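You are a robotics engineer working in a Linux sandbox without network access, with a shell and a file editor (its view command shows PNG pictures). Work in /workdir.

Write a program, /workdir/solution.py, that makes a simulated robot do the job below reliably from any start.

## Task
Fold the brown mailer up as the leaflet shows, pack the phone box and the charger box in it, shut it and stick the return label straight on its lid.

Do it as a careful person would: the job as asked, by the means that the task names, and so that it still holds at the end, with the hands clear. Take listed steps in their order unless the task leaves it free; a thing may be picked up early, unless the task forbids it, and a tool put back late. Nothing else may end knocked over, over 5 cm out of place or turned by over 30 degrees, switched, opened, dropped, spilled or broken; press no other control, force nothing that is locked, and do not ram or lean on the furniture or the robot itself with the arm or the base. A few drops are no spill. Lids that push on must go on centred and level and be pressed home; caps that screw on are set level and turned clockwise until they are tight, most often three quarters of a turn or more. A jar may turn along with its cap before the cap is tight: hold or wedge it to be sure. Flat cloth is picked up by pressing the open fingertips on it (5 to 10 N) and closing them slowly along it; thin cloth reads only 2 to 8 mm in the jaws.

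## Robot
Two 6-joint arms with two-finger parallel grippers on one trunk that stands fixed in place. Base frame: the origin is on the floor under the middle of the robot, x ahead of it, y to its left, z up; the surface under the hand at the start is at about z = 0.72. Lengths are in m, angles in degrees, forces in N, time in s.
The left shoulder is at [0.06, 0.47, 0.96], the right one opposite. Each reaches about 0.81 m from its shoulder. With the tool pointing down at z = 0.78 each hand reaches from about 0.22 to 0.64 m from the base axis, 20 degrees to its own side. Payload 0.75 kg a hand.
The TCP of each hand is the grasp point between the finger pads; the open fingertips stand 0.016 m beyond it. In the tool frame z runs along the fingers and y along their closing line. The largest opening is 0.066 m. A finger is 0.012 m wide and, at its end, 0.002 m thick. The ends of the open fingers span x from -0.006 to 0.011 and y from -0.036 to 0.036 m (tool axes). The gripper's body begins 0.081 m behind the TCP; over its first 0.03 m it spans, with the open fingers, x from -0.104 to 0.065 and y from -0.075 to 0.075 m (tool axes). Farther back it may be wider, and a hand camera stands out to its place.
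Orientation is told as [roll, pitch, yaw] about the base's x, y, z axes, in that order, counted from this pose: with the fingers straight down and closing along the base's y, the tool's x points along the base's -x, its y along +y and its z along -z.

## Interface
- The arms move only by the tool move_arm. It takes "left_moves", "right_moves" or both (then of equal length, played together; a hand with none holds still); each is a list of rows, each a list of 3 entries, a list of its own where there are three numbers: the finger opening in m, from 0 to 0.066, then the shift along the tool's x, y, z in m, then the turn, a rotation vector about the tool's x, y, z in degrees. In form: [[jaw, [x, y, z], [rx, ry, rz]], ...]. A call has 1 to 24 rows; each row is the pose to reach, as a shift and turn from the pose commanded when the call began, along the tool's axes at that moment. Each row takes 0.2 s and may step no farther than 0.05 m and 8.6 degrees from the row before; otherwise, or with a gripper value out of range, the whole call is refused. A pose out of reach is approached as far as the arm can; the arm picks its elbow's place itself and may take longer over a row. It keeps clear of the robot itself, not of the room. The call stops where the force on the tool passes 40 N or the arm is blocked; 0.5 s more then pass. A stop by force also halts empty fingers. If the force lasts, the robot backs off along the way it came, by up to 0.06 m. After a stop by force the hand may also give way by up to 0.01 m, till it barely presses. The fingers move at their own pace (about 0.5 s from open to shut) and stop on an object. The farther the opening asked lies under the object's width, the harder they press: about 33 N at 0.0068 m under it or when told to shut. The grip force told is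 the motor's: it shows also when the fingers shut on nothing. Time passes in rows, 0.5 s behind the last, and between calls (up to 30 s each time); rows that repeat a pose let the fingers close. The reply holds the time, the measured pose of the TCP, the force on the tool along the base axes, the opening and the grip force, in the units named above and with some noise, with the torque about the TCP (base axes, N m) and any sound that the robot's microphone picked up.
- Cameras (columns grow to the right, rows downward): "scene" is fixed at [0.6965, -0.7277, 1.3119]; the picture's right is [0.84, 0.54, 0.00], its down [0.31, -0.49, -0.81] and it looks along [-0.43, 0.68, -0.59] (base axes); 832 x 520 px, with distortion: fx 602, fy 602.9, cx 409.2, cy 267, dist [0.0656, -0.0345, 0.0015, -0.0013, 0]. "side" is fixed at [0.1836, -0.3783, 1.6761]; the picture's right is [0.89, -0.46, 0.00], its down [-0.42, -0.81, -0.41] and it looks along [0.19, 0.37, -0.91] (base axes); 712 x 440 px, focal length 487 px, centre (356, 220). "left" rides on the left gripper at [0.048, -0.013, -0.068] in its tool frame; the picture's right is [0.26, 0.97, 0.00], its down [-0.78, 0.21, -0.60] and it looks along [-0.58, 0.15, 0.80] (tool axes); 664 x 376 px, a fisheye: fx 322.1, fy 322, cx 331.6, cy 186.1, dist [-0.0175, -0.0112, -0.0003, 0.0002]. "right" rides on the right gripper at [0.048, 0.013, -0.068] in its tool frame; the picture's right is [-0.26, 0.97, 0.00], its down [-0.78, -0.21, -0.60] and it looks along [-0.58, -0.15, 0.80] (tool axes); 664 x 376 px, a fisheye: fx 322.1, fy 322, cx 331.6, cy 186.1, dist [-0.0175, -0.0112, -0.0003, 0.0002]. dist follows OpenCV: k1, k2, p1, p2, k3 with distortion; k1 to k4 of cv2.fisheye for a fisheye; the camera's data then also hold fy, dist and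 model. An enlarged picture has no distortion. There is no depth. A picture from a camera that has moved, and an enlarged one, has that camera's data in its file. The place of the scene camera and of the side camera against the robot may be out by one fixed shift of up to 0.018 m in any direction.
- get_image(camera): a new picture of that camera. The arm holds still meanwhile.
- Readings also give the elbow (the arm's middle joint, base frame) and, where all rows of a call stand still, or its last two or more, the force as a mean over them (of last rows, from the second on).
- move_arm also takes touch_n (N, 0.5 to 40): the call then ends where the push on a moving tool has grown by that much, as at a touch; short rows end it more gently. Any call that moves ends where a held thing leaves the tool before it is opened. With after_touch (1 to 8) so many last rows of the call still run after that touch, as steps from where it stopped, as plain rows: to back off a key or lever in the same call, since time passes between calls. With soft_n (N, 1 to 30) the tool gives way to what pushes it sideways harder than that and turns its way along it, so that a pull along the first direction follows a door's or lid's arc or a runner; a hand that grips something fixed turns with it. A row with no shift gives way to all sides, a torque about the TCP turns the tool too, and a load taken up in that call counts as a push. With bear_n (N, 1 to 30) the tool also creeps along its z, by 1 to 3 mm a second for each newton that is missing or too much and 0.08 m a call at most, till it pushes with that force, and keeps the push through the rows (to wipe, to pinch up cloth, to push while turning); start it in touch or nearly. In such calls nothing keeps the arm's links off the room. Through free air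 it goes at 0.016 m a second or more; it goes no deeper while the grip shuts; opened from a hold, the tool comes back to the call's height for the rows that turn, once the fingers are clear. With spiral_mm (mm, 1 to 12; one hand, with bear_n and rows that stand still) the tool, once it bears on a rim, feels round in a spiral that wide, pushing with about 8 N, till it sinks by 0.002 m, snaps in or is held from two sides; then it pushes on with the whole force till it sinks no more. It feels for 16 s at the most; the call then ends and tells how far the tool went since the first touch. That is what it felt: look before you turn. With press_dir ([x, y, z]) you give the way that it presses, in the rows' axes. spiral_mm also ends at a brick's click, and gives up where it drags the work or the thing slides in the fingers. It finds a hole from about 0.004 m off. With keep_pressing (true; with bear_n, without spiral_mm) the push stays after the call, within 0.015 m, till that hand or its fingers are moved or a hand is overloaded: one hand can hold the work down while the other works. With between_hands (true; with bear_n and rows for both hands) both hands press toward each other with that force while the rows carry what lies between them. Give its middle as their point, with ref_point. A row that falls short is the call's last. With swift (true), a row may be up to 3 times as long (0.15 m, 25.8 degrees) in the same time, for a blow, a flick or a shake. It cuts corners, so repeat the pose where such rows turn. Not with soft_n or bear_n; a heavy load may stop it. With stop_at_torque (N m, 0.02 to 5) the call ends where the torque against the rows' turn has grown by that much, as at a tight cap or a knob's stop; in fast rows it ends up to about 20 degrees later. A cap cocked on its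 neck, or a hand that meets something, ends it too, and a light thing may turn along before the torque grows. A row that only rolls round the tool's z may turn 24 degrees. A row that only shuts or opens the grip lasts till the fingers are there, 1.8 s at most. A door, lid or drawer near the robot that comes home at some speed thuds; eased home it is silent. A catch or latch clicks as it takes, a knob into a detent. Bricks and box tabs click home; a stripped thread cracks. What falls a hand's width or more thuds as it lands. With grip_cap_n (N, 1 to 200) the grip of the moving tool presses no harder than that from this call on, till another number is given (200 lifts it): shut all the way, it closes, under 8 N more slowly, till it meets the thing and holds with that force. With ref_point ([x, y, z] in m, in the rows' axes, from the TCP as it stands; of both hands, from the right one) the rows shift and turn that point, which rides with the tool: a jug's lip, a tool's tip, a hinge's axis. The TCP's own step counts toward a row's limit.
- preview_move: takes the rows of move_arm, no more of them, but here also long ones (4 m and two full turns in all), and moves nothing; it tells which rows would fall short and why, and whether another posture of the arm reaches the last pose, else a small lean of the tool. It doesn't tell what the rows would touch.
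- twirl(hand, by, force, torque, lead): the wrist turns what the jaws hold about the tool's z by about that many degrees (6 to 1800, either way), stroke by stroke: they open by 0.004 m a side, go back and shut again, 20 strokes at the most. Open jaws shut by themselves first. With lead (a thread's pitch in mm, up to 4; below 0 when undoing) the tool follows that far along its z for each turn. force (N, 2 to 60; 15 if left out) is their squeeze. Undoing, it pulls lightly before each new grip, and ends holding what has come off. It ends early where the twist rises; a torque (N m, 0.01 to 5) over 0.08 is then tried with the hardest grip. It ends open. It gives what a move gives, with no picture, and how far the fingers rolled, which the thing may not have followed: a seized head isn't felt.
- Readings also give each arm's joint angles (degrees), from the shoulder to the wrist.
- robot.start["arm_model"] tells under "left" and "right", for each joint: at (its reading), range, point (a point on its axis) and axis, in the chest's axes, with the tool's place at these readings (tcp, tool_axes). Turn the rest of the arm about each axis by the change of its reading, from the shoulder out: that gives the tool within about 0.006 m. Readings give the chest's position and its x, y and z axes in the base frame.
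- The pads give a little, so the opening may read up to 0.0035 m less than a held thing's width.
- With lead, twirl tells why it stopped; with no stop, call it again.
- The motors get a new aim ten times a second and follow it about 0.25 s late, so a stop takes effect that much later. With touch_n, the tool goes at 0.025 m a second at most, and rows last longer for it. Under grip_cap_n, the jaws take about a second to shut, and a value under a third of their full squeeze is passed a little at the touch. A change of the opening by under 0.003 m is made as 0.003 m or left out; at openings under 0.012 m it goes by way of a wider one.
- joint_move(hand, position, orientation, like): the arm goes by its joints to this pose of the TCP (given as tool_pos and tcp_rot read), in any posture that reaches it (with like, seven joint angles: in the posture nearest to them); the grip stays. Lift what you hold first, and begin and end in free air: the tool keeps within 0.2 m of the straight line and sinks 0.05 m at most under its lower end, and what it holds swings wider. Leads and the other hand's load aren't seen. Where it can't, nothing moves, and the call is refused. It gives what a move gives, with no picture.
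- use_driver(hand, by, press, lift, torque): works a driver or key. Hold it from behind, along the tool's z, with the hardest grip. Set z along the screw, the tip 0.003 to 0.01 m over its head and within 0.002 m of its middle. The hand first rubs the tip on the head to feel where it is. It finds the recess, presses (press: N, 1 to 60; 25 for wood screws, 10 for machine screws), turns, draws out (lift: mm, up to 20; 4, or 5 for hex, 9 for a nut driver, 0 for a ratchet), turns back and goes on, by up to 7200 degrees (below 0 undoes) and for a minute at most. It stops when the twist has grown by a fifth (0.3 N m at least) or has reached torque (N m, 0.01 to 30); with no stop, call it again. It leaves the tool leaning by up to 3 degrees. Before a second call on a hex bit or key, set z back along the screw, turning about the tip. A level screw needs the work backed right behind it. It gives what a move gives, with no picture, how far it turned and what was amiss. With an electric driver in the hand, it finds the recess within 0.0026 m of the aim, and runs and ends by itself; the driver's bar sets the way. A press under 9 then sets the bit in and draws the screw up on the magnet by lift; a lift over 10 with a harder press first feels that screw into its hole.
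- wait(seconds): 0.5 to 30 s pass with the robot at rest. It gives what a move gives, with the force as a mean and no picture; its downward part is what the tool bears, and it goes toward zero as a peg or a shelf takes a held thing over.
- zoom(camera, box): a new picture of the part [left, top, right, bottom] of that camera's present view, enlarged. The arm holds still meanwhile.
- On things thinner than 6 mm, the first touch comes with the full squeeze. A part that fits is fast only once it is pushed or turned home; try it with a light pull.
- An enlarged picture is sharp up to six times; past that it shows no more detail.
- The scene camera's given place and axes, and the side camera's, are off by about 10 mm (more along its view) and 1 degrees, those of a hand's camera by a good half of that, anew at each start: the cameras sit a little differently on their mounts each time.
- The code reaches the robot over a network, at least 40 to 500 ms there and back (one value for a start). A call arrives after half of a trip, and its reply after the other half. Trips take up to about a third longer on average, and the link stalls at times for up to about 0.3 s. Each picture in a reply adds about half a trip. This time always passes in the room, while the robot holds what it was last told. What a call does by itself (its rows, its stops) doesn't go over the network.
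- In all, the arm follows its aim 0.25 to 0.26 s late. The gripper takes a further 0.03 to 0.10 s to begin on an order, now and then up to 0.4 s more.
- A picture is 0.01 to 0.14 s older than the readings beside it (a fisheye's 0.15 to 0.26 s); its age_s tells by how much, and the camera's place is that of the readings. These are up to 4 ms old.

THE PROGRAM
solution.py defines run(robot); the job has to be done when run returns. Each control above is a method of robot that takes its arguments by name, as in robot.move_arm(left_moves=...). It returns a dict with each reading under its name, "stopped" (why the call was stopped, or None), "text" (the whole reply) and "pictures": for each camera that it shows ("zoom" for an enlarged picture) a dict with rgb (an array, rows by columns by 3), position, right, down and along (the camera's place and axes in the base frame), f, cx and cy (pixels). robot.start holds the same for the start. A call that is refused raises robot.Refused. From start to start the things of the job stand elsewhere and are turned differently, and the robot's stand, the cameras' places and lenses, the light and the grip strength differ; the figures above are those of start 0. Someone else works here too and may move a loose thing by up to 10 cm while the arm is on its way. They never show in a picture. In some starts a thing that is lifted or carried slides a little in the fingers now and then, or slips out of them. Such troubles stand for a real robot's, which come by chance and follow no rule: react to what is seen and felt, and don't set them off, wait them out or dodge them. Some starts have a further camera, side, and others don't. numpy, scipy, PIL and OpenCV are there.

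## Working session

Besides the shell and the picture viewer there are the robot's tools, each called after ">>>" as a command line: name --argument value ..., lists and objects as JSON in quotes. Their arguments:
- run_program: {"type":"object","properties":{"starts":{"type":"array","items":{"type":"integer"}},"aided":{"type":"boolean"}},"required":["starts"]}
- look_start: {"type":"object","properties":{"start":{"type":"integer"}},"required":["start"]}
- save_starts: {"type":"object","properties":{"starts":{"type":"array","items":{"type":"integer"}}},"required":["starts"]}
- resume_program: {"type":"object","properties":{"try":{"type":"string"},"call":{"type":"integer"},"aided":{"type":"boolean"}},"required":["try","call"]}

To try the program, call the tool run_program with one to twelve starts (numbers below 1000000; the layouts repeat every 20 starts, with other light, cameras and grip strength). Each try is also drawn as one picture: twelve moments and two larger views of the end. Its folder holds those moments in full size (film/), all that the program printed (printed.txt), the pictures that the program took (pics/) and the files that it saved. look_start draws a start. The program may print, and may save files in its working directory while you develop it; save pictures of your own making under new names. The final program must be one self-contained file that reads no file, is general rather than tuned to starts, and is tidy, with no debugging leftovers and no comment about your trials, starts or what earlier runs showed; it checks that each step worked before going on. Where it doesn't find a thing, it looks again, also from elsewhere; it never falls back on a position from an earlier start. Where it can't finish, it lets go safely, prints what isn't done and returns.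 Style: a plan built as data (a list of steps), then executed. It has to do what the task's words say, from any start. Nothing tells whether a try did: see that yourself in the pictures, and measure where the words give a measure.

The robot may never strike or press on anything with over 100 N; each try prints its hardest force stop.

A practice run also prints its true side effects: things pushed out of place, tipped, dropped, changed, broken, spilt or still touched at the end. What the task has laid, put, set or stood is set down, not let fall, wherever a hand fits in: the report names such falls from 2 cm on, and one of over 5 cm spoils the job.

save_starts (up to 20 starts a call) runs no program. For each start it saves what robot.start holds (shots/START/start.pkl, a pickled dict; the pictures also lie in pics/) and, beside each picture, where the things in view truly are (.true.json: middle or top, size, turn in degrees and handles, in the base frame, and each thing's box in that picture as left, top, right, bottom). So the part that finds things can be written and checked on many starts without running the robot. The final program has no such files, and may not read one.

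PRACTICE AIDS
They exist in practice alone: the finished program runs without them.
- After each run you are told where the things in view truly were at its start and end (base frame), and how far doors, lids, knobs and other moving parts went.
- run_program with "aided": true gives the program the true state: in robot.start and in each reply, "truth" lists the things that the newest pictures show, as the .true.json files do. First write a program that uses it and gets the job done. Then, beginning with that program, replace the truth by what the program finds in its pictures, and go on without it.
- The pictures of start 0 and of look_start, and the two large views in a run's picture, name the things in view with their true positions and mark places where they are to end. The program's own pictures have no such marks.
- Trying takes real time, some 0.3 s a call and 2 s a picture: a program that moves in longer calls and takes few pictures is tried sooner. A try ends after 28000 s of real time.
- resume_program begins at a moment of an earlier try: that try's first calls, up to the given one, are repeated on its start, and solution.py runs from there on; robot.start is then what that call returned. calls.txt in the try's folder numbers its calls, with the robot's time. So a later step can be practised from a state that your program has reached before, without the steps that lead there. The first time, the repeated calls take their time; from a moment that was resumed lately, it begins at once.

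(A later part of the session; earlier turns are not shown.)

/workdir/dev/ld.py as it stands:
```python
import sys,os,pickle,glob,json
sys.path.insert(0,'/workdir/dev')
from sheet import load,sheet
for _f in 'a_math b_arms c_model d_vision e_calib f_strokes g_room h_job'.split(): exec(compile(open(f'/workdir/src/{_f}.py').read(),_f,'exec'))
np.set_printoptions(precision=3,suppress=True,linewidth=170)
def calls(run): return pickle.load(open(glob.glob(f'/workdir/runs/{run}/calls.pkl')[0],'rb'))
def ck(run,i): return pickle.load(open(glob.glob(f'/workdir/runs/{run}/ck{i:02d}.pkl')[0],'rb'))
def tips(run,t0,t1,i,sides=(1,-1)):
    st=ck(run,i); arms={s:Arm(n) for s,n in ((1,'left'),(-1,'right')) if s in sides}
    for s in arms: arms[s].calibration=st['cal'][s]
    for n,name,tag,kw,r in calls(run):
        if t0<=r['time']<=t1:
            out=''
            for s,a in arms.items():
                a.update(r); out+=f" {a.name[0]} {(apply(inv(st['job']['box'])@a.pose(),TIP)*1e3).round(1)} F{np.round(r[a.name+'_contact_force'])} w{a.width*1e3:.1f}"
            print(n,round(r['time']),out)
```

```bash
cd /workdir; sed -n '/^14 /,$p' runs/117_start258/trace.txt | cut -c1-200 | head -60; echo ------; sed -n '/^6 /,$p' runs/117_start227/trace.txt | cut -c1-200 | head -70; python3 dev/w10.py 117
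```

```text
14 fold the wings in @737
  plan 24 opt0 [0.444 0.051] -9 tow=None gap 99 margin 38 lee 4 things 2
   ! 1320 left hand out of reach: row 5 (row 5: the arm can't take that pose from this posture; short by 0.005 m and 2.0 degrees)
   ! 1321 left hand out of reach: row 1 (row 1: the arm can't take that pose from this posture; short by 0.013 m and 8.0 degrees)
   ! 1323 left hand out of reach: row 1 (row 1: the arm can't take that pose from this posture; short by 0.008 m and 7.0 degrees)
   ! 1324 left hand out of reach: row 1 (row 1: the arm can't take that pose from this posture; short by 0.008 m and 7.0 degrees)
   ! 1324 left hand out of reach: row 1 (row 1: the arm can't take that pose from this posture; short by 0.007 m and 7.0 degrees)
   ! 1325 left hand out of reach: row 1 (row 1: the arm can't take that pose from this posture; short by 0.007 m and 7.0 degrees)
   ! 1326 left hand out of reach: row 1 (row 1: the arm can't take that pose from this posture; short by 0.008 m and 7.0 degrees)
   ! 1327 left hand out of reach: row 1 (row 1: the arm can't take that pose from this posture; short by 0.007 m and 7.0 degrees)
   ! 1328 left hand out of reach: row 1 (row 1: the arm can't take that pose from this posture; short by 0.007 m and 7.0 degrees)
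   ! 1329 left hand out of reach: row 1 (row 1: the arm can't take that pose from this posture; short by 0.007 m and 7.0 degrees)
   ! 1329 left hand out of reach: row 1 (row 1: the arm can't take that pose from this posture; short by 0.007 m and 7.0 degrees)
   ! 1330 left hand out of reach: row 1 (row 1: the arm can't take that pose from this posture; short by 0.007 m and 7.0 degrees)
   ! 1331 left hand out of reach: row 1 (row 1: the arm can't take that pose from this posture; short by 0.007 m and 7.0 degrees)
   ! 1332 left hand out of reach: row 1 (row 1: the arm can't take that pose from this posture; short by 0.007 m and 7.0 degrees)
   ! 1333 left hand out of reach: row 1 (row 1: the arm can't take that pose from this posture; short by 0.007 m and 7.0 degrees)
   ! 1334 left hand out of reach: row 1 (row 1: the arm can't take that pose from this posture; short by 0.007 m and 7.0 degrees)
   ! 1334 left hand out of reach: row 1 (row 1: the arm can't take that pose from this posture; short by 0.007 m and 7.0 degrees)
   ! 1335 left hand out of reach: row 1 (row 1: the arm can't take that pose from this posture; short by 0.007 m and 7.0 degrees)
   ! 1336 left hand out of reach: row 1 (row 1: the arm can't take that pose from this posture; short by 0.007 m and 7.0 degrees)
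   ! 1337 left hand out of reach: row 1 (row 1: the arm can't take that pose from this posture; short by 0.007 m and 7.0 degrees)
   ! 1338 left hand out of reach: row 1 (row 1: the arm can't take that pose from this posture; short by 0.007 m and 7.0 degrees)
   ! 1339 left hand out of reach: row 1 (row 1: the arm can't take that pose from this posture; short by 0.007 m and 7.0 degrees)
   ! 1340 left hand out of reach: row 1 (row 1: the arm can't take that pose from this posture; short by 0.007 m and 7.0 degrees)
   ! 1340 left hand out of reach: row 1 (row 1: the arm can't take that pose from this posture; short by 0.007 m and 7.0 degrees)
   ! 1341 left hand out of reach: row 1 (row 1: the arm can't take that pose from this posture; short by 0.007 m and 7.0 degrees)
While trying to fold the wings in: an arm is kept from its way
    at [('fold_wings', 2094), ('work', 1854), ('perform', 471)] call 782 t 1341 #87
  1364s #89 lid=24 wingL=74 wingR=54 | moved [ 1 -2] -1  wingL!67
  plan 26 opt0 [0.445 0.049] -10 tow=None gap 99 margin 38 lee 3 things 2
   ! 1395 left hand out of reach: row 5 (row 5: the arm can't take that pose from this posture; short by 0.009 m and 6.0 degrees)
   ! 1396 left hand out of reach: row 1 (row 1: the arm can't take that pose from this posture; short by 0.004 m and 4.0 degrees)
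   ! 1397 left hand out of reach: row 1 (row 1: the arm can't take that pose from this posture; short by 0.008 m and 8.0 degrees)
   ! 1398 left hand out of reach: row 1 (row 1: the arm can't take that pose from this posture; short by 0.004 m and 6.0 degrees)
   ! 1399 left hand out of reach: row 1 (row 1: the arm can't take that pose from this posture; short by 0.004 m and 6.0 degrees)
   ! 1399 left hand out of reach: row 1 (row 1: the arm can't take that pose from this posture; short by 0.004 m and 6.0 degrees)
   ! 1400 left hand out of reach: row 1 (row 1: the arm can't take that pose from this posture; short by 0.004 m and 6.0 degrees)
   ! 1401 left hand out of reach: row 1 (row 1: the arm can't take that pose from this posture; short by 0.004 m and 5.0 degrees)
   ! 1402 left hand out of reach: row 1 (row 1: the arm can't take that pose from this posture; short by 0.004 m and 5.0 degrees)
   ! 1403 left hand out of reach: row 1 (row 1: the arm can't take that pose from this posture; short by 0.004 m and 5.0 degrees)
   ! 1404 left hand out of reach: row 1 (row 1: the arm can't take that pose from this posture; short by 0.004 m and 5.0 degrees)
   ! 1404 left hand out of reach: row 1 (row 1: the arm can't take that pose from this posture; short by 0.004 m and 5.0 degrees)
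   ! 1405 left hand out of reach: row 1 (row 1: the arm can't take that pose from this posture; short by 0.004 m and 5.0 degrees)
   ! 1406 left hand out of reach: row 1 (row 1: the arm can't take that pose from this posture; short by 0.004 m and 5.0 degrees)
   ! 1407 left hand out of reach: row 1 (row 1: the arm can't take that pose from this posture; short by 0.004 m and 5.0 degrees)
   ! 1408 left hand out of reach: row 1 (row 1: the arm can't take that pose from this posture; short by 0.004 m and 5.0 degrees)
   ! 1409 left hand out of reach: row 1 (row 1: the arm can't take that pose from this posture; short by 0.004 m and 5.0 degrees)
   ! 1410 left hand out of reach: row 1 (row 1: the arm can't take that pose from this posture; short by 0.004 m and 5.0 degrees)
   ! 1410 left hand out of reach: row 1 (row 1: the arm can't take that pose from this posture; short by 0.004 m and 5.0 degrees)
   ! 1411 left hand out of reach: row 1 (row 1: the arm can't take that pose from this posture; short by 0.004 m and 5.0 degrees)
   ! 1412 left hand out of reach: row 1 (row 1: the arm can't take that pose from this posture; short by 0.004 m and 5.0 degrees)
   ! 1413 left hand out of reach: row 1 (row 1: the arm can't take that pose from this posture; short by 0.004 m and 5.0 degrees)
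   ! 1414 left hand out of reach: row 1 (row 1: the arm can't take that pose from this posture; short by 0.004 m and 5.0 degrees)
   ! 1415 left hand out of reach: row 1 (row 1: the arm can't take that pose from this posture; short by 0.004 m and 5.0 degrees)
   ! 1416 left hand out of reach: row 1 (row 1: the arm can't take that pose from this posture; short by 0.004 m and 5.0 degrees)
While trying to fold the wings in: an arm is kept from its way
    at [('fold_wings', 2094), ('work', 1854), ('perform', 471)] call 836 t 1416 #91
  1438s #93 wingL=78 wingR=64 | moved [ 2 -2] 0  wingL!68
  plan 25 opt0 [0.447 0.047] -10 tow=None gap 99 margin 40 lee 4 things 2
------
6 fold the right ears in @255
  plan 76 opt1 [ 0.375 -0.03 ] -24 tow=0 gap 19 margin 9 lee 12 things 4
  plan 56 opt0 [0.34 0.13] 12 tow=0 gap 22 margin 6 lee 7 things 3
  plan 76 opt1 [ 0.375 -0.03 ] -24 tow=0 gap 19 margin 9 lee 12 things 3
  523s #37  | moved [-4  1] 0 
  plan 43 opt1 [ 0.372 -0.027] -24 tow=None gap 22 margin 6 lee 12 things 4
  571s #39 back_earR=63 | moved [3 5] 4 
  plan 27 opt0 [ 0.355 -0.03 ] 0 tow=0 gap 32 margin 19 lee 22 things 4
  603s #41  | moved [-4  3] 0 
  plan 1 opt0 [ 0.352 -0.027] 0 tow=None gap 38 margin 21 lee 21 things 4
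  648s #43 front_earR=91 | moved [ 0 -2] 0 
  plan 40 opt0 [ 0.36 -0.04] -20 tow=0 gap 18 margin 7 lee 16 things 4
  679s #45  | moved [-4  2] 0 
  plan 13 opt0 [ 0.357 -0.036] -20 tow=None gap 22 margin 4 lee 13 things 4
  725s #47 back=65 front_earR=86 back_earR=88 | moved [ 2 -2] 0 
7 fold the left ears in @394
  plan 15 opt0 [ 0.359 -0.039] -20 tow=None gap 48 margin 8 lee 6 things 4
  776s #49 back=85 back_earL=81 | moved [1 1] 0 
  plan 13 opt0 [ 0.36  -0.038] -20 tow=None gap 62 margin 9 lee 7 things 4
  824s #51 front_earL=88 | moved [1 1] -1 
8 lift the left side @446
  plan 13 opt0 [ 0.361 -0.038] -21 tow=None gap 57 margin 10 lee 7 things 4
  873s #53  | moved [0 1] 0 
  plan 13 opt0 [ 0.362 -0.038] -21 tow=None gap 56 margin 10 lee 7 things 4
  929s #55 back=79 outerL=44 | moved [1 1] 0 
9 roll the left side over @505
  plan 13 opt0 [ 0.363 -0.037] -21 tow=None gap 72 margin 11 lee 7 things 4
  1034s #57 back=83 outerL=54 topL=19 innerL=88 | moved [1 3] 0  topL!39 innerL!71
While trying to roll the left side over: the inner wall has not stayed down
    at [('roll_side', 1998)] call 544 t 1034 #59
  1046s #61  | moved [0 0] 0  topL!39 innerL!71
  plan 14 opt0 [ 0.365 -0.035] -21 tow=None gap 78 margin 13 lee 6 things 4
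  1131s #63 front_earL=84 | moved [0 4] 0  topL!39 innerL!72
While trying to roll the left side over: the inner wall has not stayed down
    at [('roll_side', 1998)] call 590 t 1131 #65
  1142s #67  | moved [0 0] 0  topL!39 innerL!72
  plan 14 opt0 [ 0.366 -0.031] -21 tow=None gap 73 margin 17 lee 6 things 4
   ! 1171 row 3 (left hand): the held thing left the tool
  1229s #69  | moved [-2  0] 0  topL!38 innerL!72
While trying to roll the left side over: the inner wall has not stayed down
    at [('roll_side', 1998)] call 637 t 1229 #71
  1238s #73  | moved [0 0] 0  topL!38 innerL!72
  plan 13 opt0 [ 0.364 -0.03 ] -21 tow=None gap 73 margin 18 lee 6 things 4
  1333s #75  | moved [1 2] 0  topL!39 innerL!72
While trying to roll the left side over: the inner wall has not stayed down
    at [('roll_side', 1998)] call 688 t 1333 #77
  1343s #79  | moved [0 0] 0  topL!39 innerL!72
  plan 14 opt0 [ 0.365 -0.029] -21 tow=None gap 74 margin 20 lee 6 things 4
  1432s #81  | moved [-1  2] 0  topL!39 innerL!72
While trying to roll the left side over: the inner wall has not stayed down
    at [('roll_side', 1998)] call 734 t 1432 #83
  1443s #85  | moved [0 0] 0  topL!39 innerL!72
FAILED roll the left side over
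settles [1.9 1.9 0.8]
real 1022
220 | L v96.3 z51.7 F(2,5) w34 seat z62.4 F18 d[17*] | R v96.3 z49.9 F(3,6) w34 seat z61.2 F24 d[14*]
221 | L v96.0 z50.3 F(1,6) w34 seat z61.6 F29 d[16*] | R v97.0 z48.6 F(1,5) w33 seat z59.4 F30 d[15*]
222 | L v95.0 z51.2 F(2,5) w33 seat z59.8 F27 d[16*] | R v98.1 z48.9 F(3,6) w33 seat z59.6 F30 d[14*]
223 | L v95.1 z50.5 F(1,5) w33 seat z61.9 F21 d[17*] | R v97.6 z49.2 F(4,6) w34 seat z59.2 F25 d[16*]
224 | L v96.3 z50.9 F(2,6) w33 seat z61.8 F20 d[16*] | R v97.4 z49.7 F(2,6) w34 seat z59.9 F29 d[16*]
225 | L v97.3 z50.2 F(1,6) w34 seat z60.6 F26 d[16*] | R v98.0 z49.8 F(2,5) w33 seat z59.3 F30 d[16*]
226 | L v95.5 z52.3 F(1,6) w34 seat z63.5 F18 d[19*] | R v96.6 z50.5 F(3,6) w34 seat z60.9 F26 d[18*]
227 | L v94.8 z50.5 F(-0,6) w34 d[15 19 31 32]
228 | L v95.6 z50.7 F(1,5) w33 seat z62.9 F16 d[20*] | R v97.8 z50.5 F(3,8) w33 seat z61.0 F30 d[19*]
229 | L v95.9 z50.5 F(2,6) w33 seat z61.9 F21 d[16*] | R v97.5 z48.8 F(2,5) w34 seat z60.0 F28 d[17*]
238 | L v94.8 z50.7 F(1,5) w33 seat z62.2 F18 d[16*] | R v97.7 z50.2 F(2,6) w34 seat z61.9 F26 d[14*]
258 | L v96.7 z51.4 F(2,6) w33 seat z62.4 F29 d[16*] | R v98.9 z50.6 F(3,7) w33 seat z61.5 F27 d[17*]
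```

```bash
cd /workdir; sed -n '/^8 /,/^9 /p' runs/117_start220/trace.txt | cut -c1-200 | head -30; echo ------; sed -n '/^12 /,/^13 /p' runs/117_start221/trace.txt | cut -c1-200 | head -50; grep -n '!' runs/117_start221/trace.txt | grep -i " N" ; echo -----; sed -n '/^12 /,/^13 /p' runs/117_start229/trace.txt | cut -c1-200 | head -30
```

```text
8 lift the left side @412
  plan 4 opt0 [0.336 0.021] -6 tow=None gap 33 margin 8 lee 7 things 4
    ground 732s left -4.0
   ! 736 row 5 (left hand):  at 42 N 
While trying to lift the left side: stopped in row 5 (left hand): the force on the tool passed its limit at 42 N (the readings are from after the stop); the commanded pose is now the measured one
    at [('lift_side', 1979), ('work', 1854), ('perform', 471)] call 428 t 738 #52
  761s #54  | moved [-1 -2] 0 
  plan 4 opt0 [0.334 0.019] -6 tow=None gap 38 margin 6 lee 7 things 4
    ground 784s left -3.8
  809s #56 outerL=48 innerL=16 innerR=11 | moved [2 2] 0  topL!9
9 roll the left side over @474
------
12 pack the phone box @653
  1120s #71 front_earR=90 back_earR=90 topR=90 | moved [1 1] 0 
  plan 31 opt0 [0.41 0.  ] 4 tow=0 gap 56 margin 10 lee 9 things 4
  1153s #73  | moved [-3  0] 1 
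  plan 3 opt0 [0.407 0.   ] 5 tow=None gap 61 margin 7 lee 10 things 4
    grasp 0 [ 0.  0. -1.] 58
While trying to pack the phone box: the left hand does not hold what it should
    at [('pack', 2074), ('perform', 471), ('do_feel', 519)] call 701 t 1176 #76
  1188s #78  | moved [0 0] 0 
  1192s #80  | moved [0 0] 0 
  plan 3 opt0 [0.407 0.   ] 5 tow=None gap 61 margin 7 lee 10 things 4
    seen phone [0.509 0.113] -101.0
While trying to pack the phone box: the phone box has moved
    at [('pack', 2071), ('<lambda>', 2260), ('_', 2304)] call 743 t 1219 #89
  1224s #91  | moved [0 0] 0 
  1228s #93  | moved [0 0] 0 
  plan 91 opt0 [ 0.4  -0.02] 20 tow=0 gap 42 margin 10 lee 3 things 4
  1261s #95  | moved [-1  0] 0 
  plan 61 opt0 [ 0.399 -0.02 ] 20 tow=None gap 42 margin 9 lee 3 things 4
    grasp 0 [ 0.  0. -1.] 58
   ! 1279 row 7 (left hand): the held thing left the tool
While trying to pack the phone box: the left hand does not hold what it should
    at [('pack', 2074), ('perform', 471), ('do_feel', 519)] call 795 t 1280 #98
  1292s #100  | moved [0 0] 0 
  1295s #102  | moved [0 0] 0 
  plan 61 opt0 [ 0.399 -0.02 ] 20 tow=None gap 42 margin 9 lee 3 things 4
    grasp 0 [ 0.  0. -1.] 58
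  1348s #105  | moved [-3  3] 1 
    in box: phone 0.82 [8. 7.] -70.6
13 pack the charger box @849
45:   ! 670 row 18 (right hand):  at 40 N 
-----
12 pack the phone box @535
  1023s #62 front_earR=90 topR=90 | moved [1 1] 0 
  plan 33 opt0 [0.4 0. ] 16 tow=0 gap 99 margin 6 lee 8 things 4
  1053s #64  | moved [-1  1] -1 
  plan 10 opt0 [0.399 0.001] 15 tow=None gap 99 margin 4 lee 8 things 4
    grasp 0 [ 0.  0. -1.] 58
While trying to pack the phone box: something is in the left hand's way
    at [('pack', 2074), ('perform', 471), ('do_arrive', 525)] call 568 t 1065 #67
  1077s #69  | moved [0 0] 0 
  1082s #71  | moved [0 0] 0 
  plan 10 opt0 [0.399 0.001] 15 tow=None gap 99 margin 4 lee 8 things 4
    seen phone [0.478 0.231] 114.0
While trying to pack the phone box: the phone box has moved
    at [('pack', 2071), ('<lambda>', 2260), ('_', 2304)] call 597 t 1099 #76
  1104s #78  | moved [0 0] 0 
  1109s #80  | moved [0 0] 0 
  plan 10 opt0 [0.399 0.001] 15 tow=None gap 69 margin 4 lee 8 things 4
    grasp 0 [ 0.  0. -1.] 58
  1159s #83  | moved [1 2] 0 
    in box: phone 0.85 [10. -2.] 105.6
13 pack the charger box @643
```

```bash
cd /workdir; cat src/g_room.py; sed -n 1,276p src/h_job.py
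```

```text
# ---------------------------------------------------------------- room for the strokes

# Solids of the hand, from (x0, x1, y0, y1) at one distance behind the fingertips to the next.
FINGER = (((-2.5, 7.5, 0, 2), 0), ((-9, 14, 1.5, 11.5), 25), ((-22, 25, 4.5, 31), 75), ((-22, 25, 6, 41), 97))
HAND_BODY = ((((-20, 20, -73, 73), 95), ((-20, 20, -73, 73), 115)),
             (((-32, 32, -32, 32), 115), ((-32, 32, -32, 32), 240)),
             (((-110, -60, -22, 22), 110), ((-110, -25, -22, 22), 155)),
             (((35, 65, -30, 30), 82), ((25, 65, -30, 30), 115)))
PLATFORM_X, PLATFORM_TOP = 0.186, 134       # the robot's own stand
FAR_X = 0.625                               # the work stays on this side of the leaflets
RIGHT_Y = -0.27                             # and on this side of the bench's right part
CARD_ALLOWANCE = 10                         # the card may come this much nearer to a thing than a hand
CELL, CELLS = 5, 241
Bounds = namedtuple('Bounds', 'right left near')     # within these the table is known to be there and free


def skin(sections, step=9):
    """Points on the surface of a solid, in the tool frame (mm)."""
    points = []
    for (a, near), (b, far) in zip(sections, sections[1:]):
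        for t in np.linspace(0, 1, int((far - near) / step) + 2):
            x0, x1, y0, y1 = np.add(a, t * np.subtract(b, a))
            corners = np.array([(x0, y0), (x1, y0), (x1, y1), (x0, y1)])
            ring = np.r_[along(corners, step)[0], np.c_[corners, np.zeros(4)]]
            points.append(ring + [0, 0, 16 - near - t * (far - near)])
    return np.vstack(points)


FINGER_SKIN, BODY_SKIN = skin(FINGER), np.vstack([skin(part) for part in HAND_BODY])


def hand_points(T, jaw):
    """Points on the surface of a hand at a pose."""
    finger = FINGER_SKIN + [0, jaw / 2, 0]
    return apply(T, np.vstack([finger, finger * [1, -1, 1], BODY_SKIN]) / 1e3)


def stand_gap(T):
    """The gap (mm) that the robot itself reckons between its stand and a hand whose pose reads T."""
    x, _, z = apply(T, BODY_SKIN / 1e3).T
    return np.maximum((x - PLATFORM_X) * 1e3 + 10, (z - TABLE) * 1e3 - PLATFORM_TOP + 7).min()


def card_points(angles):
    """Points on the outlines of the folded panels, in the mailer's frame."""
    frames = fold(angles)
    return np.vstack([apply(frames[name], along(panel.outline, 3.5)[0]) for name, panel in PANELS.items()])


class Thing(namedtuple('Thing', 'pose size')):
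    """A block: the pose of its top's middle, and its length, width and height."""

    def rim(self):
        outline = apply(self.pose, along(rectangle(*self.size[:2]), 0.012, 0)[0])
        return np.r_[outline, self.pose[None, :3, 3]][:, :2]

    def height(self):
        return (self.pose[2, 3] - TABLE) * 1e3


class Sweep:
    """The space that a stroke takes up, in the mailer's frame, and the arms' ways through it."""

    def __init__(self, stroke, side, *shapes):
        self.card = np.vstack([np.zeros((0, 3))] + [card_points(angles) for angles in shapes])
        self.legs, points, commanded = [], [np.zeros((0, 3))], []
        for hand in (1, -1):
            last = None
            for who, verb, ways, options in stroke:
                if hand * side not in who:
                    continue
                if verb == 'turn' or not self.legs:
                    last = None
                    self.legs.append((hand, options.get('flip', False), []))
                for way in ways:
                    T = way.pose(hand)
                    count = int(max(np.divide(apart(last[0], T), (0.012, 8)))) + 1 if last else 1
                    for t in np.arange(1, count + 1) / count:
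                        at, jaw = (blend(last[0], T, t), last[1] + t * (way.jaw - last[1])) if last else (T, way.jaw)
                        points.append(hand_points(at, jaw) * 1e3)
                        commanded.append(points[-1] + UP * way.push[2])
                        if t == 1 or round(t * count) % 3 == 0:
                            self.legs[-1][2].append(at)
                    last = T, way.jaw
        self.points, self.maps = np.vstack(points), {}
        everything = np.r_[self.card, self.points]
        raised = np.vstack(commanded + [self.card[self.card[:, 2] > 70] + (CARD_ALLOWANCE, 0, 0)])
        self.hulls = [cv2.convexHull(np.float32(np.r_[p[p[:, 2] < height, :2], [[0, 0]]]))[:, 0]
                      for p, height in ((raised, PLATFORM_TOP), (everything, 80), (everything, 18))]

    def distances(self, height):
        """A map of the distance (mm) to the nearest swept point below a height."""
        height = round(height)
        if height not in self.maps:
            maps = []
            for points in (self.card, self.points):
                cells = np.clip(points[points[:, 2] < height, :2] / CELL + CELLS / 2, 0, CELLS - 1).astype(int)
                taken = np.zeros((CELLS, CELLS), np.uint8)
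                taken[cells[:, 0], cells[:, 1]] = 1
                taken = cv2.morphologyEx(taken, cv2.MORPH_CLOSE, np.ones((3, 3), np.uint8))
                for outline in cv2.findContours(taken, cv2.RETR_EXTERNAL, cv2.CHAIN_APPROX_SIMPLE)[0]:
                    cv2.fillPoly(taken, [outline], 1)
                outside, inside = (cv2.distanceTransform(m, cv2.DIST_L2, 5) for m in (1 - taken, taken))
                maps.append((np.minimum(outside, CELLS) - inside - 0.5) * CELL)
            self.maps[height] = np.minimum(maps[0] + CARD_ALLOWANCE, maps[1])
        return self.maps[height]

    def clearance(self, places, things):
        """The gap (mm) to the nearest thing for each place (x, y, yaw) of the mailer."""
        x, y, c, s = places[:, :1], places[:, 1:2], np.cos(places[:, 2:]), np.sin(places[:, 2:])
        gap = np.full(len(places), 99.)
        for thing in things:
            dx, dy = thing.rim()[:, 0] - x, thing.rim()[:, 1] - y
            u, v = (np.clip(w * 1e3 / CELL + CELLS / 2, 0, CELLS - 1).astype(int)
                    for w in (c * dx + s * dy, c * dy - s * dx))
            gap = np.minimum(gap, self.distances(thing.height() + 9)[u, v].min(1))
        return gap

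    def margins(self, places, bounds):
        """The gaps (mm) left to the robot's stand, to the far limit, and to the right and left bounds."""
        def extent(hull, axis):
            yaw = places[:, 2:] - axis * np.pi / 2
            return places[:, axis, None] * 1e3 + np.cos(yaw) * hull[:, 0] - np.sin(yaw) * hull[:, 1]

        return np.c_[extent(self.hulls[0], 0).min(1) - PLATFORM_X * 1e3, FAR_X * 1e3 - extent(self.hulls[1], 0).max(1),
                     extent(self.hulls[2], 1).min(1) - bounds.right * 1e3, (bounds.left - places[:, 1]) * 1e3 - 110]

    def leeway(self, place, arms):
        """The least leeway of the joints (degrees) and of the hands (mm) with the mailer at this place."""
        box, least = planar(*place), 99
        for hand, flip, poses in self.legs:
            q = postures(hand, box @ poses[0])[flip]
            to_read = inv(arms[hand].error(q)) @ box
            for T in poses:
                q = ik(hand, to_read @ T, q)
                least = min(least, leeway(q), stand_gap(to_read @ T))
            if least < -5:
                break
        return least


PLACES = np.array([(x, y, rad(yaw)) for x in np.arange(0.27, 0.451, 0.005)
                   for y in np.arange(-0.16, 0.241, 0.01) for yaw in range(-24, 25, 4)])
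SHIFTS = np.array(list(product(np.arange(-0.26, 0.2, 0.01), np.arange(-0.08, 0.12, 0.01), [0])))
Choice = namedtuple('Choice', 'cost option place tow')


def span(places, place):
    """How far places lie from another, in mm, a degree counting as two."""
    return norm((places - place) * (1e3, 1e3, 2 * deg(1)), axis=-1)


def shortfall(value, wanted):
    """A cost that begins where a margin is less than wanted, and rises steeply once none is left."""
    return np.maximum(wanted - value, 0) + 10 * np.maximum(-value, 0)


class Planner:
    """Chooses where on the table the mailer lies for a stroke, and how it is towed there."""

    def __init__(self, arms, things, bounds, errand=None):
        """errand holds the points that a hand passes when it fetches something."""
        self.arms, self.things, self.bounds = arms, things, bounds
        self.errand = None if errand is None else cKDTree(errand)

    def crowding(self, sweep, places):
        """The cost, at each place, of coming near to things and bounds."""
        return (2 * shortfall(sweep.clearance(places, self.things), 22)
                + shortfall(sweep.margins(places, self.bounds), 6) @ (3, 1, 1, 1))

    def strain(self, sweep, place):
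        """The cost of coming near to the arms' limits, or into the way of the errand."""
        cost = 4 * shortfall(sweep.leeway(place, self.arms), 7)
        if self.errand:
            cost += 3 * shortfall(self.errand.query(apply(planar(*place), sweep.card / 1e3))[0].min() * 1e3 - 8, 18)
        return cost

    def cost(self, sweep, place, ideal):
        return self.crowding(sweep, place[None])[0] + self.strain(sweep, place) + 0.15 * span(place, ideal)

    def tow(self, tows, start, end):
        """The cost and the index of the best way to tow the mailer from start to end."""
        path = np.linspace(start, end, 8)
        costs = []
        for sweep in tows:
            margins = sweep.margins(path, self.bounds)
            gaps = np.c_[sweep.clearance(path, self.things) - 12, margins[:, 1:]]
            costs.append(3 * np.maximum(np.minimum(gaps[0], 0) - gaps.min(0), 0).sum()
                         + 3 * shortfall(margins[:, 0].min(), 2)
                         + 4 * shortfall(min(sweep.leeway(place, self.arms) for place in (start, end)), 3))
            if costs[-1] == 0:
                break
        return min(costs), int(np.argmin(costs))

    def best(self, sweeps, tows, now, ideal, fee, handicap):
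        """The cheapest choice of a sweep, a place and, if need be, a tow.

        A tow costs a fee, and each sweep a handicap more than the one before.
        """
        best = min(Choice(self.cost(sweep, now, ideal) + handicap * k, k, now, None) for k, sweep in enumerate(sweeps))
        travel = 0.15 * span(PLACES, ideal) + 0.04 * span(PLACES, now) + fee
        for k, sweep in enumerate(sweeps):
            costs = self.crowding(sweep, PLACES) + travel + handicap * k
            tried = []
            for i in np.argsort(costs):
                if costs[i] >= best.cost or len(tried) > 400:
                    break
                if any(span(PLACES[i], place) < min(excess / 4, 30) for place, excess in tried):
                    continue
                cost = costs[i] + self.strain(sweep, PLACES[i])
                if cost < best.cost:
                    extra, tow = self.tow(tows, now, PLACES[i])
                    cost += extra
                    if cost < best.cost:
                        best = Choice(cost, k, PLACES[i], tow)
                tried.append((PLACES[i], cost - best.cost))
        return best

    def parking(self, thing, lying, now, needs):
        """The cost and the shift that take a thing clear of some (sweep, place) needs, past the mailer as it lies."""
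        x, y = thing.pose[0, 3] + SHIFTS[:, 0], thing.rim()[:, 1].max() + SHIFTS[:, 1]
        fine = (x >= self.bounds.near) & (x <= max(thing.pose[0, 3], 0.58)) & (y <= self.bounds.left + 0.002)
        others = cKDTree(np.vstack([other.rim() for other in self.things]))
        wanted = min(lying.clearance(now[None], [thing])[0], CARD_ALLOWANCE + 6)
        for t in np.linspace(0.1, 1, 10):
            fine &= lying.clearance(now - t * SHIFTS, [thing]) >= wanted
            fine &= others.query(thing.rim() + t * SHIFTS[:, None, :2])[0].min(1) > 0.01 + 0.025 * (t == 1)
        gap = np.min([sweep.clearance(place - SHIFTS, [thing]) for sweep, place in needs], 0)
        costs = np.where(fine, shortfall(gap, 22) + 0.5 * shortfall(gap, 40) + 60 * norm(SHIFTS, axis=1), np.inf)
        return costs.min(), SHIFTS[costs.argmin()]


# ---------------------------------------------------------------- the job

TAG = {1: 'L', -1: 'R'}
ROLLED = {'outer': 89.5, 'top': 90, 'inner': 89.5, 'front_ear': 89.5, 'back_ear': 89.5}
PACKED_TOP = {'phone': 0.021, 'charger': 0.039}
LID_TOP = 0.061
FINISH = (0.39, 0.)                         # where the mailer lies best once its walls stand
FINISHING = wing_stroke() + mirrored(show_stroke(Hold(0, 0, 0), False) + stick_stroke(Hold(0, 0, 0)))
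SURE = 0.7                                  # the likeness from which a thing counts as seen
SEARCH = ((0.45, 0.25), (0.33, 0.33), (0.56, 0.3), (0.54, 0.1), (0.3, 0.12), (0.42, -0.05))
Grasp = namedtuple('Grasp', 'cost frame R put')


class Job:
    """What is known of the table, and the steps of the work."""

    def __init__(self, robot):
        self.robot, self.drive = robot, Driver(robot)
        self.arms = self.drive.arms
        self.box, self.angles, self.locked = planar(0.31, 0, 0), dict.fromkeys(HINGES, 0.), set()
        self.things, self.bounds, self.achieved, self.expected = {}, None, set(), {}
        self.doubted, self.hold, self.flips = set(), None, ()

    # Looking.

    def lookout(self, side, rise=0):
        """Bring a hand to where it is out of the way and its camera sees the mailer."""
        x, y, yaw = xy_yaw(self.box)
        frame = planar(np.clip(x, 0.31, 0.44), np.clip(y, -0.16, 0.16), np.clip(yaw, -0.2, 0.2))
        self.drive.perform(move('turn', LOOKOUT.but((0, 0, rise)), flip=False), side, frame)

    def both_views(self):
        for side in TAG:
            self.lookout(side)
        return self.drive.photos(*self.arms.values())

    def look(self, **expected):
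        """See where the mailer and the loose boxes lie and how the mailer is folded. Returns the views."""
        free = [name for name in HINGES if name not in self.locked]
        expected = {name: angle for name, angle in expected.items() if name in free}
        for _ in range(3):
            views, before = self.both_views(), self.box
            tracker = Tracker(views, self.box, self.angles, expected,
                              [name for name in free if name in expected or abs(self.angles[name]) > 3])
            x = tracker.follow()
            if tracker.misfit(x) > 0.015:
                box, angles = tracker.unpack(x)
                tracker = Tracker(views, self.box, self.angles, expected, free)
                x = tracker.search(np.r_[xy_yaw(box), [angles[name] for name in free]])
            self.box, angles = tracker.unpack(x)
            if tracker.misfit(x) < 0.05:
                self.angles = angles
                if apart(self.box, before)[0] < 0.04:
                    self.notice(views)
                    return views
        raise Trouble('the mailer does not look as it should')

    def note(self, name, T):
        self.things[name] = Thing(T, SIZES[name])
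        if name == 'label':
            self.things['feeder'] = Thing(T @ pose([0.043, 0, 0]), (0.118, 0.12, 0.075))

    def notice(self, views):
        """Keep track of the loose boxes from afar. Half hidden, a box may seem turned about its mark."""
        for name in PACKED_TOP.keys() - self.achieved - self.doubted:
            likeness, T = best_spot(views, name, TABLE + SIZES[name][2], (0.45, 0.25), 0.3)
            if likeness > SURE and not self.inside(T):
                known, mark = self.things.get(name), np.r_[MARKS[name][0].outline.mean(0) / 1e3, 0]
                if not known or apart(T, known.pose)[0] < 0.02 or norm(apply(T, mark) - apply(known.pose, mark)) > 0.02:
                    self.note(name, T)

    def inside(self, T):
        return (np.abs((inv(self.box) @ T)[:2, 3]) < (0.05, 0.085)).all()

    def peer(self, side, point, z):
        """A view of a point from high above."""
        out = (np.r_[point, 0] - shoulder(side)) * (1, 1, 0)
        height = TABLE + 0.235 - z
        tips = shoulder(side) * (1, 1, 0) + unit(out) * np.clip(norm(out) - 0.6 * height, 0.2, 0.47) + (z + height) * UP
        arm = self.arms[side]
        self.drive.swing(arm, Aim(at_tip(tips, rz(np.arctan2(out[1], out[0])) @ DOWN), 0.066, np.zeros(3)))
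        return self.drive.photos(arm)[0]

    def find(self, name):
        """Look for a thing where it was last seen, and then all over its side of the table."""
        side, z = -1 if name == 'label' else 1, TABLE + SIZES[name][2]
        hints = [self.things[name].pose[:2, 3]] if name in self.things else []
        self.lookout(side, 65)
        for hint in hints + [np.multiply(point, (1, side)) for point in SEARCH]:
            for _ in range(2):
                likeness, T = spot(self.peer(side, hint, z), name, z, hint, 0.22)
                if likeness < SURE or self.inside(T):
                    break
                if norm(T[:2, 3] - hint) < 0.03:
                    self.note(name, T)
                    return self.lookout(side, 65)
                hint = T[:2, 3]
        self.lookout(side, 65)
        raise Trouble(f'the {name} is not to be seen')

    # Making room and working.

    def make_room(self, options, ideal, fee=25, handicap=6, errand=None, **folds):
        """Lay the mailer where one of the (stroke, side) options has room, and return its index."""
        def plan(things):
            planner = Planner(self.arms, things, self.bounds, errand)
            return planner, planner.best(sweeps, tows, xy_yaw(self.box), np.r_[ideal, 0], fee, handicap)

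        def obstacle(cost):
            """A loose box that is worth sliding out of the way, and the shift."""
            for name in sorted(PACKED_TOP.keys() & self.things.keys()):
                planner, choice = plan([thing for other, thing in self.things.items() if other != name])
                needs, now = [(sweeps[choice.option], choice.place)], xy_yaw(self.box)
                if choice.tow is not None:
                    needs += [(tows[choice.tow], place) for place in np.linspace(now, choice.place, 5)]
                extra, shift = planner.parking(self.things[name], Sweep([], 1, self.angles), now, needs)
                if choice.cost + extra + 25 < cost:
                    return name, shift

        sweeps = [Sweep(stroke, side, self.angles, {**self.angles, **folds}) for stroke, side in options]
        holds = tow_options(self.angles)
        tows = [Sweep(stroke, side, self.angles) for stroke, side in holds]
        for fee in (fee, fee + 25, fee + 50, fee + 80, np.inf):
            choice = plan(list(self.things.values()))[1]
            if choice.cost > 70 and errand is None and fee < np.inf and (found := obstacle(choice.cost)):
                self.slide(*found)
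                self.look()
                choice = plan(list(self.things.values()))[1]
            if choice.tow is None:
                return choice.option
            goal = planar(*choice.place, self.box[2, 3])
            self.drive.perform(*holds[choice.tow], self.box, goal)
            self.box = goal
            self.look()

    def effort(self, stroke, side, frame):
        """The cost of a stroke away from the mailer, as to reach, the robot's stand and the table."""
        sweep, place = Sweep(stroke, side), xy_yaw(frame)
        return (4 * shortfall(sweep.leeway(place, self.arms), 7)
                + 3 * shortfall(sweep.margins(place[None], self.bounds)[0, 0], 8))

    @staticmethod
    def errand(stroke, side, frame):
        return apply(frame, Sweep(stroke, side).points / 1e3)

    def slide(self, name, shift):
        """Slide a box over the table with the left hand."""
        self.find(name)
        T = self.things[name].pose
        frames = [planar(*T[:2, 3], azimuth) for azimuth in (self.outward(name), 0)]
        options = [(slope, slide_stroke(slope, shift @ frame[:3, :3] * 1e3), frame)
                   for frame in frames for slope in range(-60, 41, 10)]
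        _, stroke, frame = min(options, key=lambda key: self.effort(key[1], 1, key[2]) + abs(key[0] + 20) / 10)
        if self.locked:
            self.make_room([([], 1)], FINISH, errand=self.errand(stroke, 1, frame))
        self.drive.perform(stroke, 1, frame)
        self.note(name, pose(shift) @ T)
        self.find(name)

    def work(self, stroke, side, **expected):
        """Play a stroke, and look at what it has done."""
        self.expected = expected
        self.drive.perform(stroke, side, self.box)
        return self.look(**expected)

    def folded(self, **least):
        return all(self.angles[name] >= angle for name, angle in least.items())

    def withdraw(self, arm, let_go=True):
        """Draw a hand back, up and to its own side, leaning it if reach demands. Tell whether it is out."""
        def go(*tips, **options):
            aims = [Aim(at_tip(p, R), jaw, np.zeros(3)) for p in tips]
            return self.drive.attempt(self.drive.move, {arm: aims}, step=15, **options)

        def is_high():
            return apply(arm.pose(), TIP)[2] > TABLE + 0.11

        def gap():
            return max(0, BYPASS / 1e3 - arm.side * apply(inv(self.box) @ arm.pose(), TIP)[1])

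        for tilt in (0, 0, 12, 24):
            if is_high() and gap() < 0.07:
                break
            arm.relax()
            tip, R, jaw = apply(arm.pose(), TIP), arm.pose()[:3, :3], arm.row.aim.jaw
            if let_go and arm.grip > 3 and arm.width > 0.001:
                jaw = min(0.066, arm.width + 0.012)
            go(tip + 0.002 * UP, hold=2, grip_cap_n=200)
            back = tip - 0.05 * R[:, 2]
            above = np.r_[back[:2], max(back[2], TABLE + 0.14)]
            R = rot(rad(tilt) * unit(np.cross(tip - shoulder(arm.side), UP))) @ R
            if go(back, above) and is_high():
                go(above + arm.side * gap() * self.box[:3, 1])
        return is_high()

    def back_off(self):
        """Draw both hands out of the work, the one that holds it down last. Tell whether they are out."""
        return all([self.withdraw(arm) for arm in sorted(self.arms.values(), key=lambda arm: norm(arm.row.aim.push))])

    # The steps.

    def survey(self):
        """Find the flat blank, and calibrate the arms and their cameras on it."""
        for arm in self.arms.values():
            arm.calibration = np.zeros(21)
            arm.stay(0.066)
        views = self.both_views()
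        self.box, share = find_blank(views)
        if share < 0.5:
            self.box, share = find_blank(views + [View(self.robot.get_image(camera='scene')['pictures']['scene'])])
        views = []
        for side, arm in self.arms.items():
            for T in survey_poses(side, self.box[1, 3]):
                self.drive.move({arm: [Aim(T, 0.066, np.zeros(3))]}, step=45, turn=8)
                views += self.drive.photos(arm)
            self.lookout(side)
        for least in (0, 5):
            sightings = [(view, seen) for view in views if (seen := sight_blank(view, self.box)) is not None]
            counts = [sum(view.arm is arm for view, _ in sightings) for arm in self.arms.values()]
            if not sightings or min(counts) < least:
                raise Trouble('the blank is not where it was first seen')
            self.box, misses = calibrate(self.arms, sightings, self.box)
        fitted = self.box
        for arm in self.arms.values():
            arm.stay(0.066)
        self.look()
        if np.percentile(misses, 80) > 0.002 or apart(fitted, self.box)[0] > 0.004:
            raise Trouble('the views of the blank do not agree')
        self.achieved.add('survey')

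    def find_things(self):
        """Find the boxes and the label, and from their places the free part of the table."""
        for name in SIZES.keys() - self.things.keys():
            self.find(name)
        blank = apply(self.box, card_points({}) / 1e3)
        self.bounds = Bounds(min(RIGHT_Y, self.things['label'].pose[1, 3] - 0.015),
                             max(blank[:, 1].max(), *(thing.rim()[:, 1].max() for thing in self.things.values())),
                             max(PLATFORM_X, blank[:, 0].min()) + 0.03)

    def raise_wall(self, wall):
        """Pinch an ear of a wall up, and raise the wall by it."""
        ears = {side: f'{wall}_ear{TAG[side]}' for side in TAG}
        if self.angles[wall] > 35:
            pinch = []
            takes = [(take_standing_wall(wall, self.angles[wall], self.angles[ears[side]]), side) for side in TAG]
        else:
            pinch = pinch_stroke(82 if wall == 'back' else -80, 146.5)
            turns = (10, -8) if wall == 'back' else (-10,)
            takes = [(take_flat_wall(wall, turn), side) for side in TAG for turn in turns]
        options = [(pinch + wall_stroke(wall, *take), side) for take, side in takes]
        take, side = takes[self.make_room(options, (0.32, 0.04), **{wall: 150})]
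        if pinch:
            self.work(pinch, side, **{ears[side]: 12})
            if self.angles[ears[side]] < 6:
                raise Trouble('the ear has not come up')
        self.work(wall_stroke(wall, *take), side, **{wall: 86, ears[side]: -3, ears[-side]: -10})

    def loosen_side(self, side):
        """Bend the edge of a flat side up, so that a finger fits under it."""
        stroke = pinch_stroke(-20, 220.2, 36, 180)
        self.make_room([(stroke, side)], (0.35, 0.04 * side))
        self.work(stroke, side, **{'inner' + TAG[side]: 11})

    def fold_ears(self, side):
        """Fold in those ears of one side that still stand out, one at a time."""
        def stroke(walls):
            sweeps = (ear_stroke(wall, self.angles[wall], self.angles[ears[wall]]) for wall in walls)
            return held(sum(sweeps, []), HOLD_BASE, 20)

        ears = {wall: f'{wall}_ear{TAG[side]}' for wall in ('back', 'front')}
        walls = [wall for wall, ear in ears.items() if self.angles[ear] < 76]
        for k, wall in enumerate(walls):
            ahead = [stroke(walls[k:]) + lift_stroke() + roll_stroke()] * (side > 0) + [stroke(walls[k:])]
            self.make_room([(option, side) for option in ahead + [stroke([wall])]], (0.355, 0.03 * side), handicap=35)
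            self.work(stroke([wall]), side, **{ears[wall]: 86})
```

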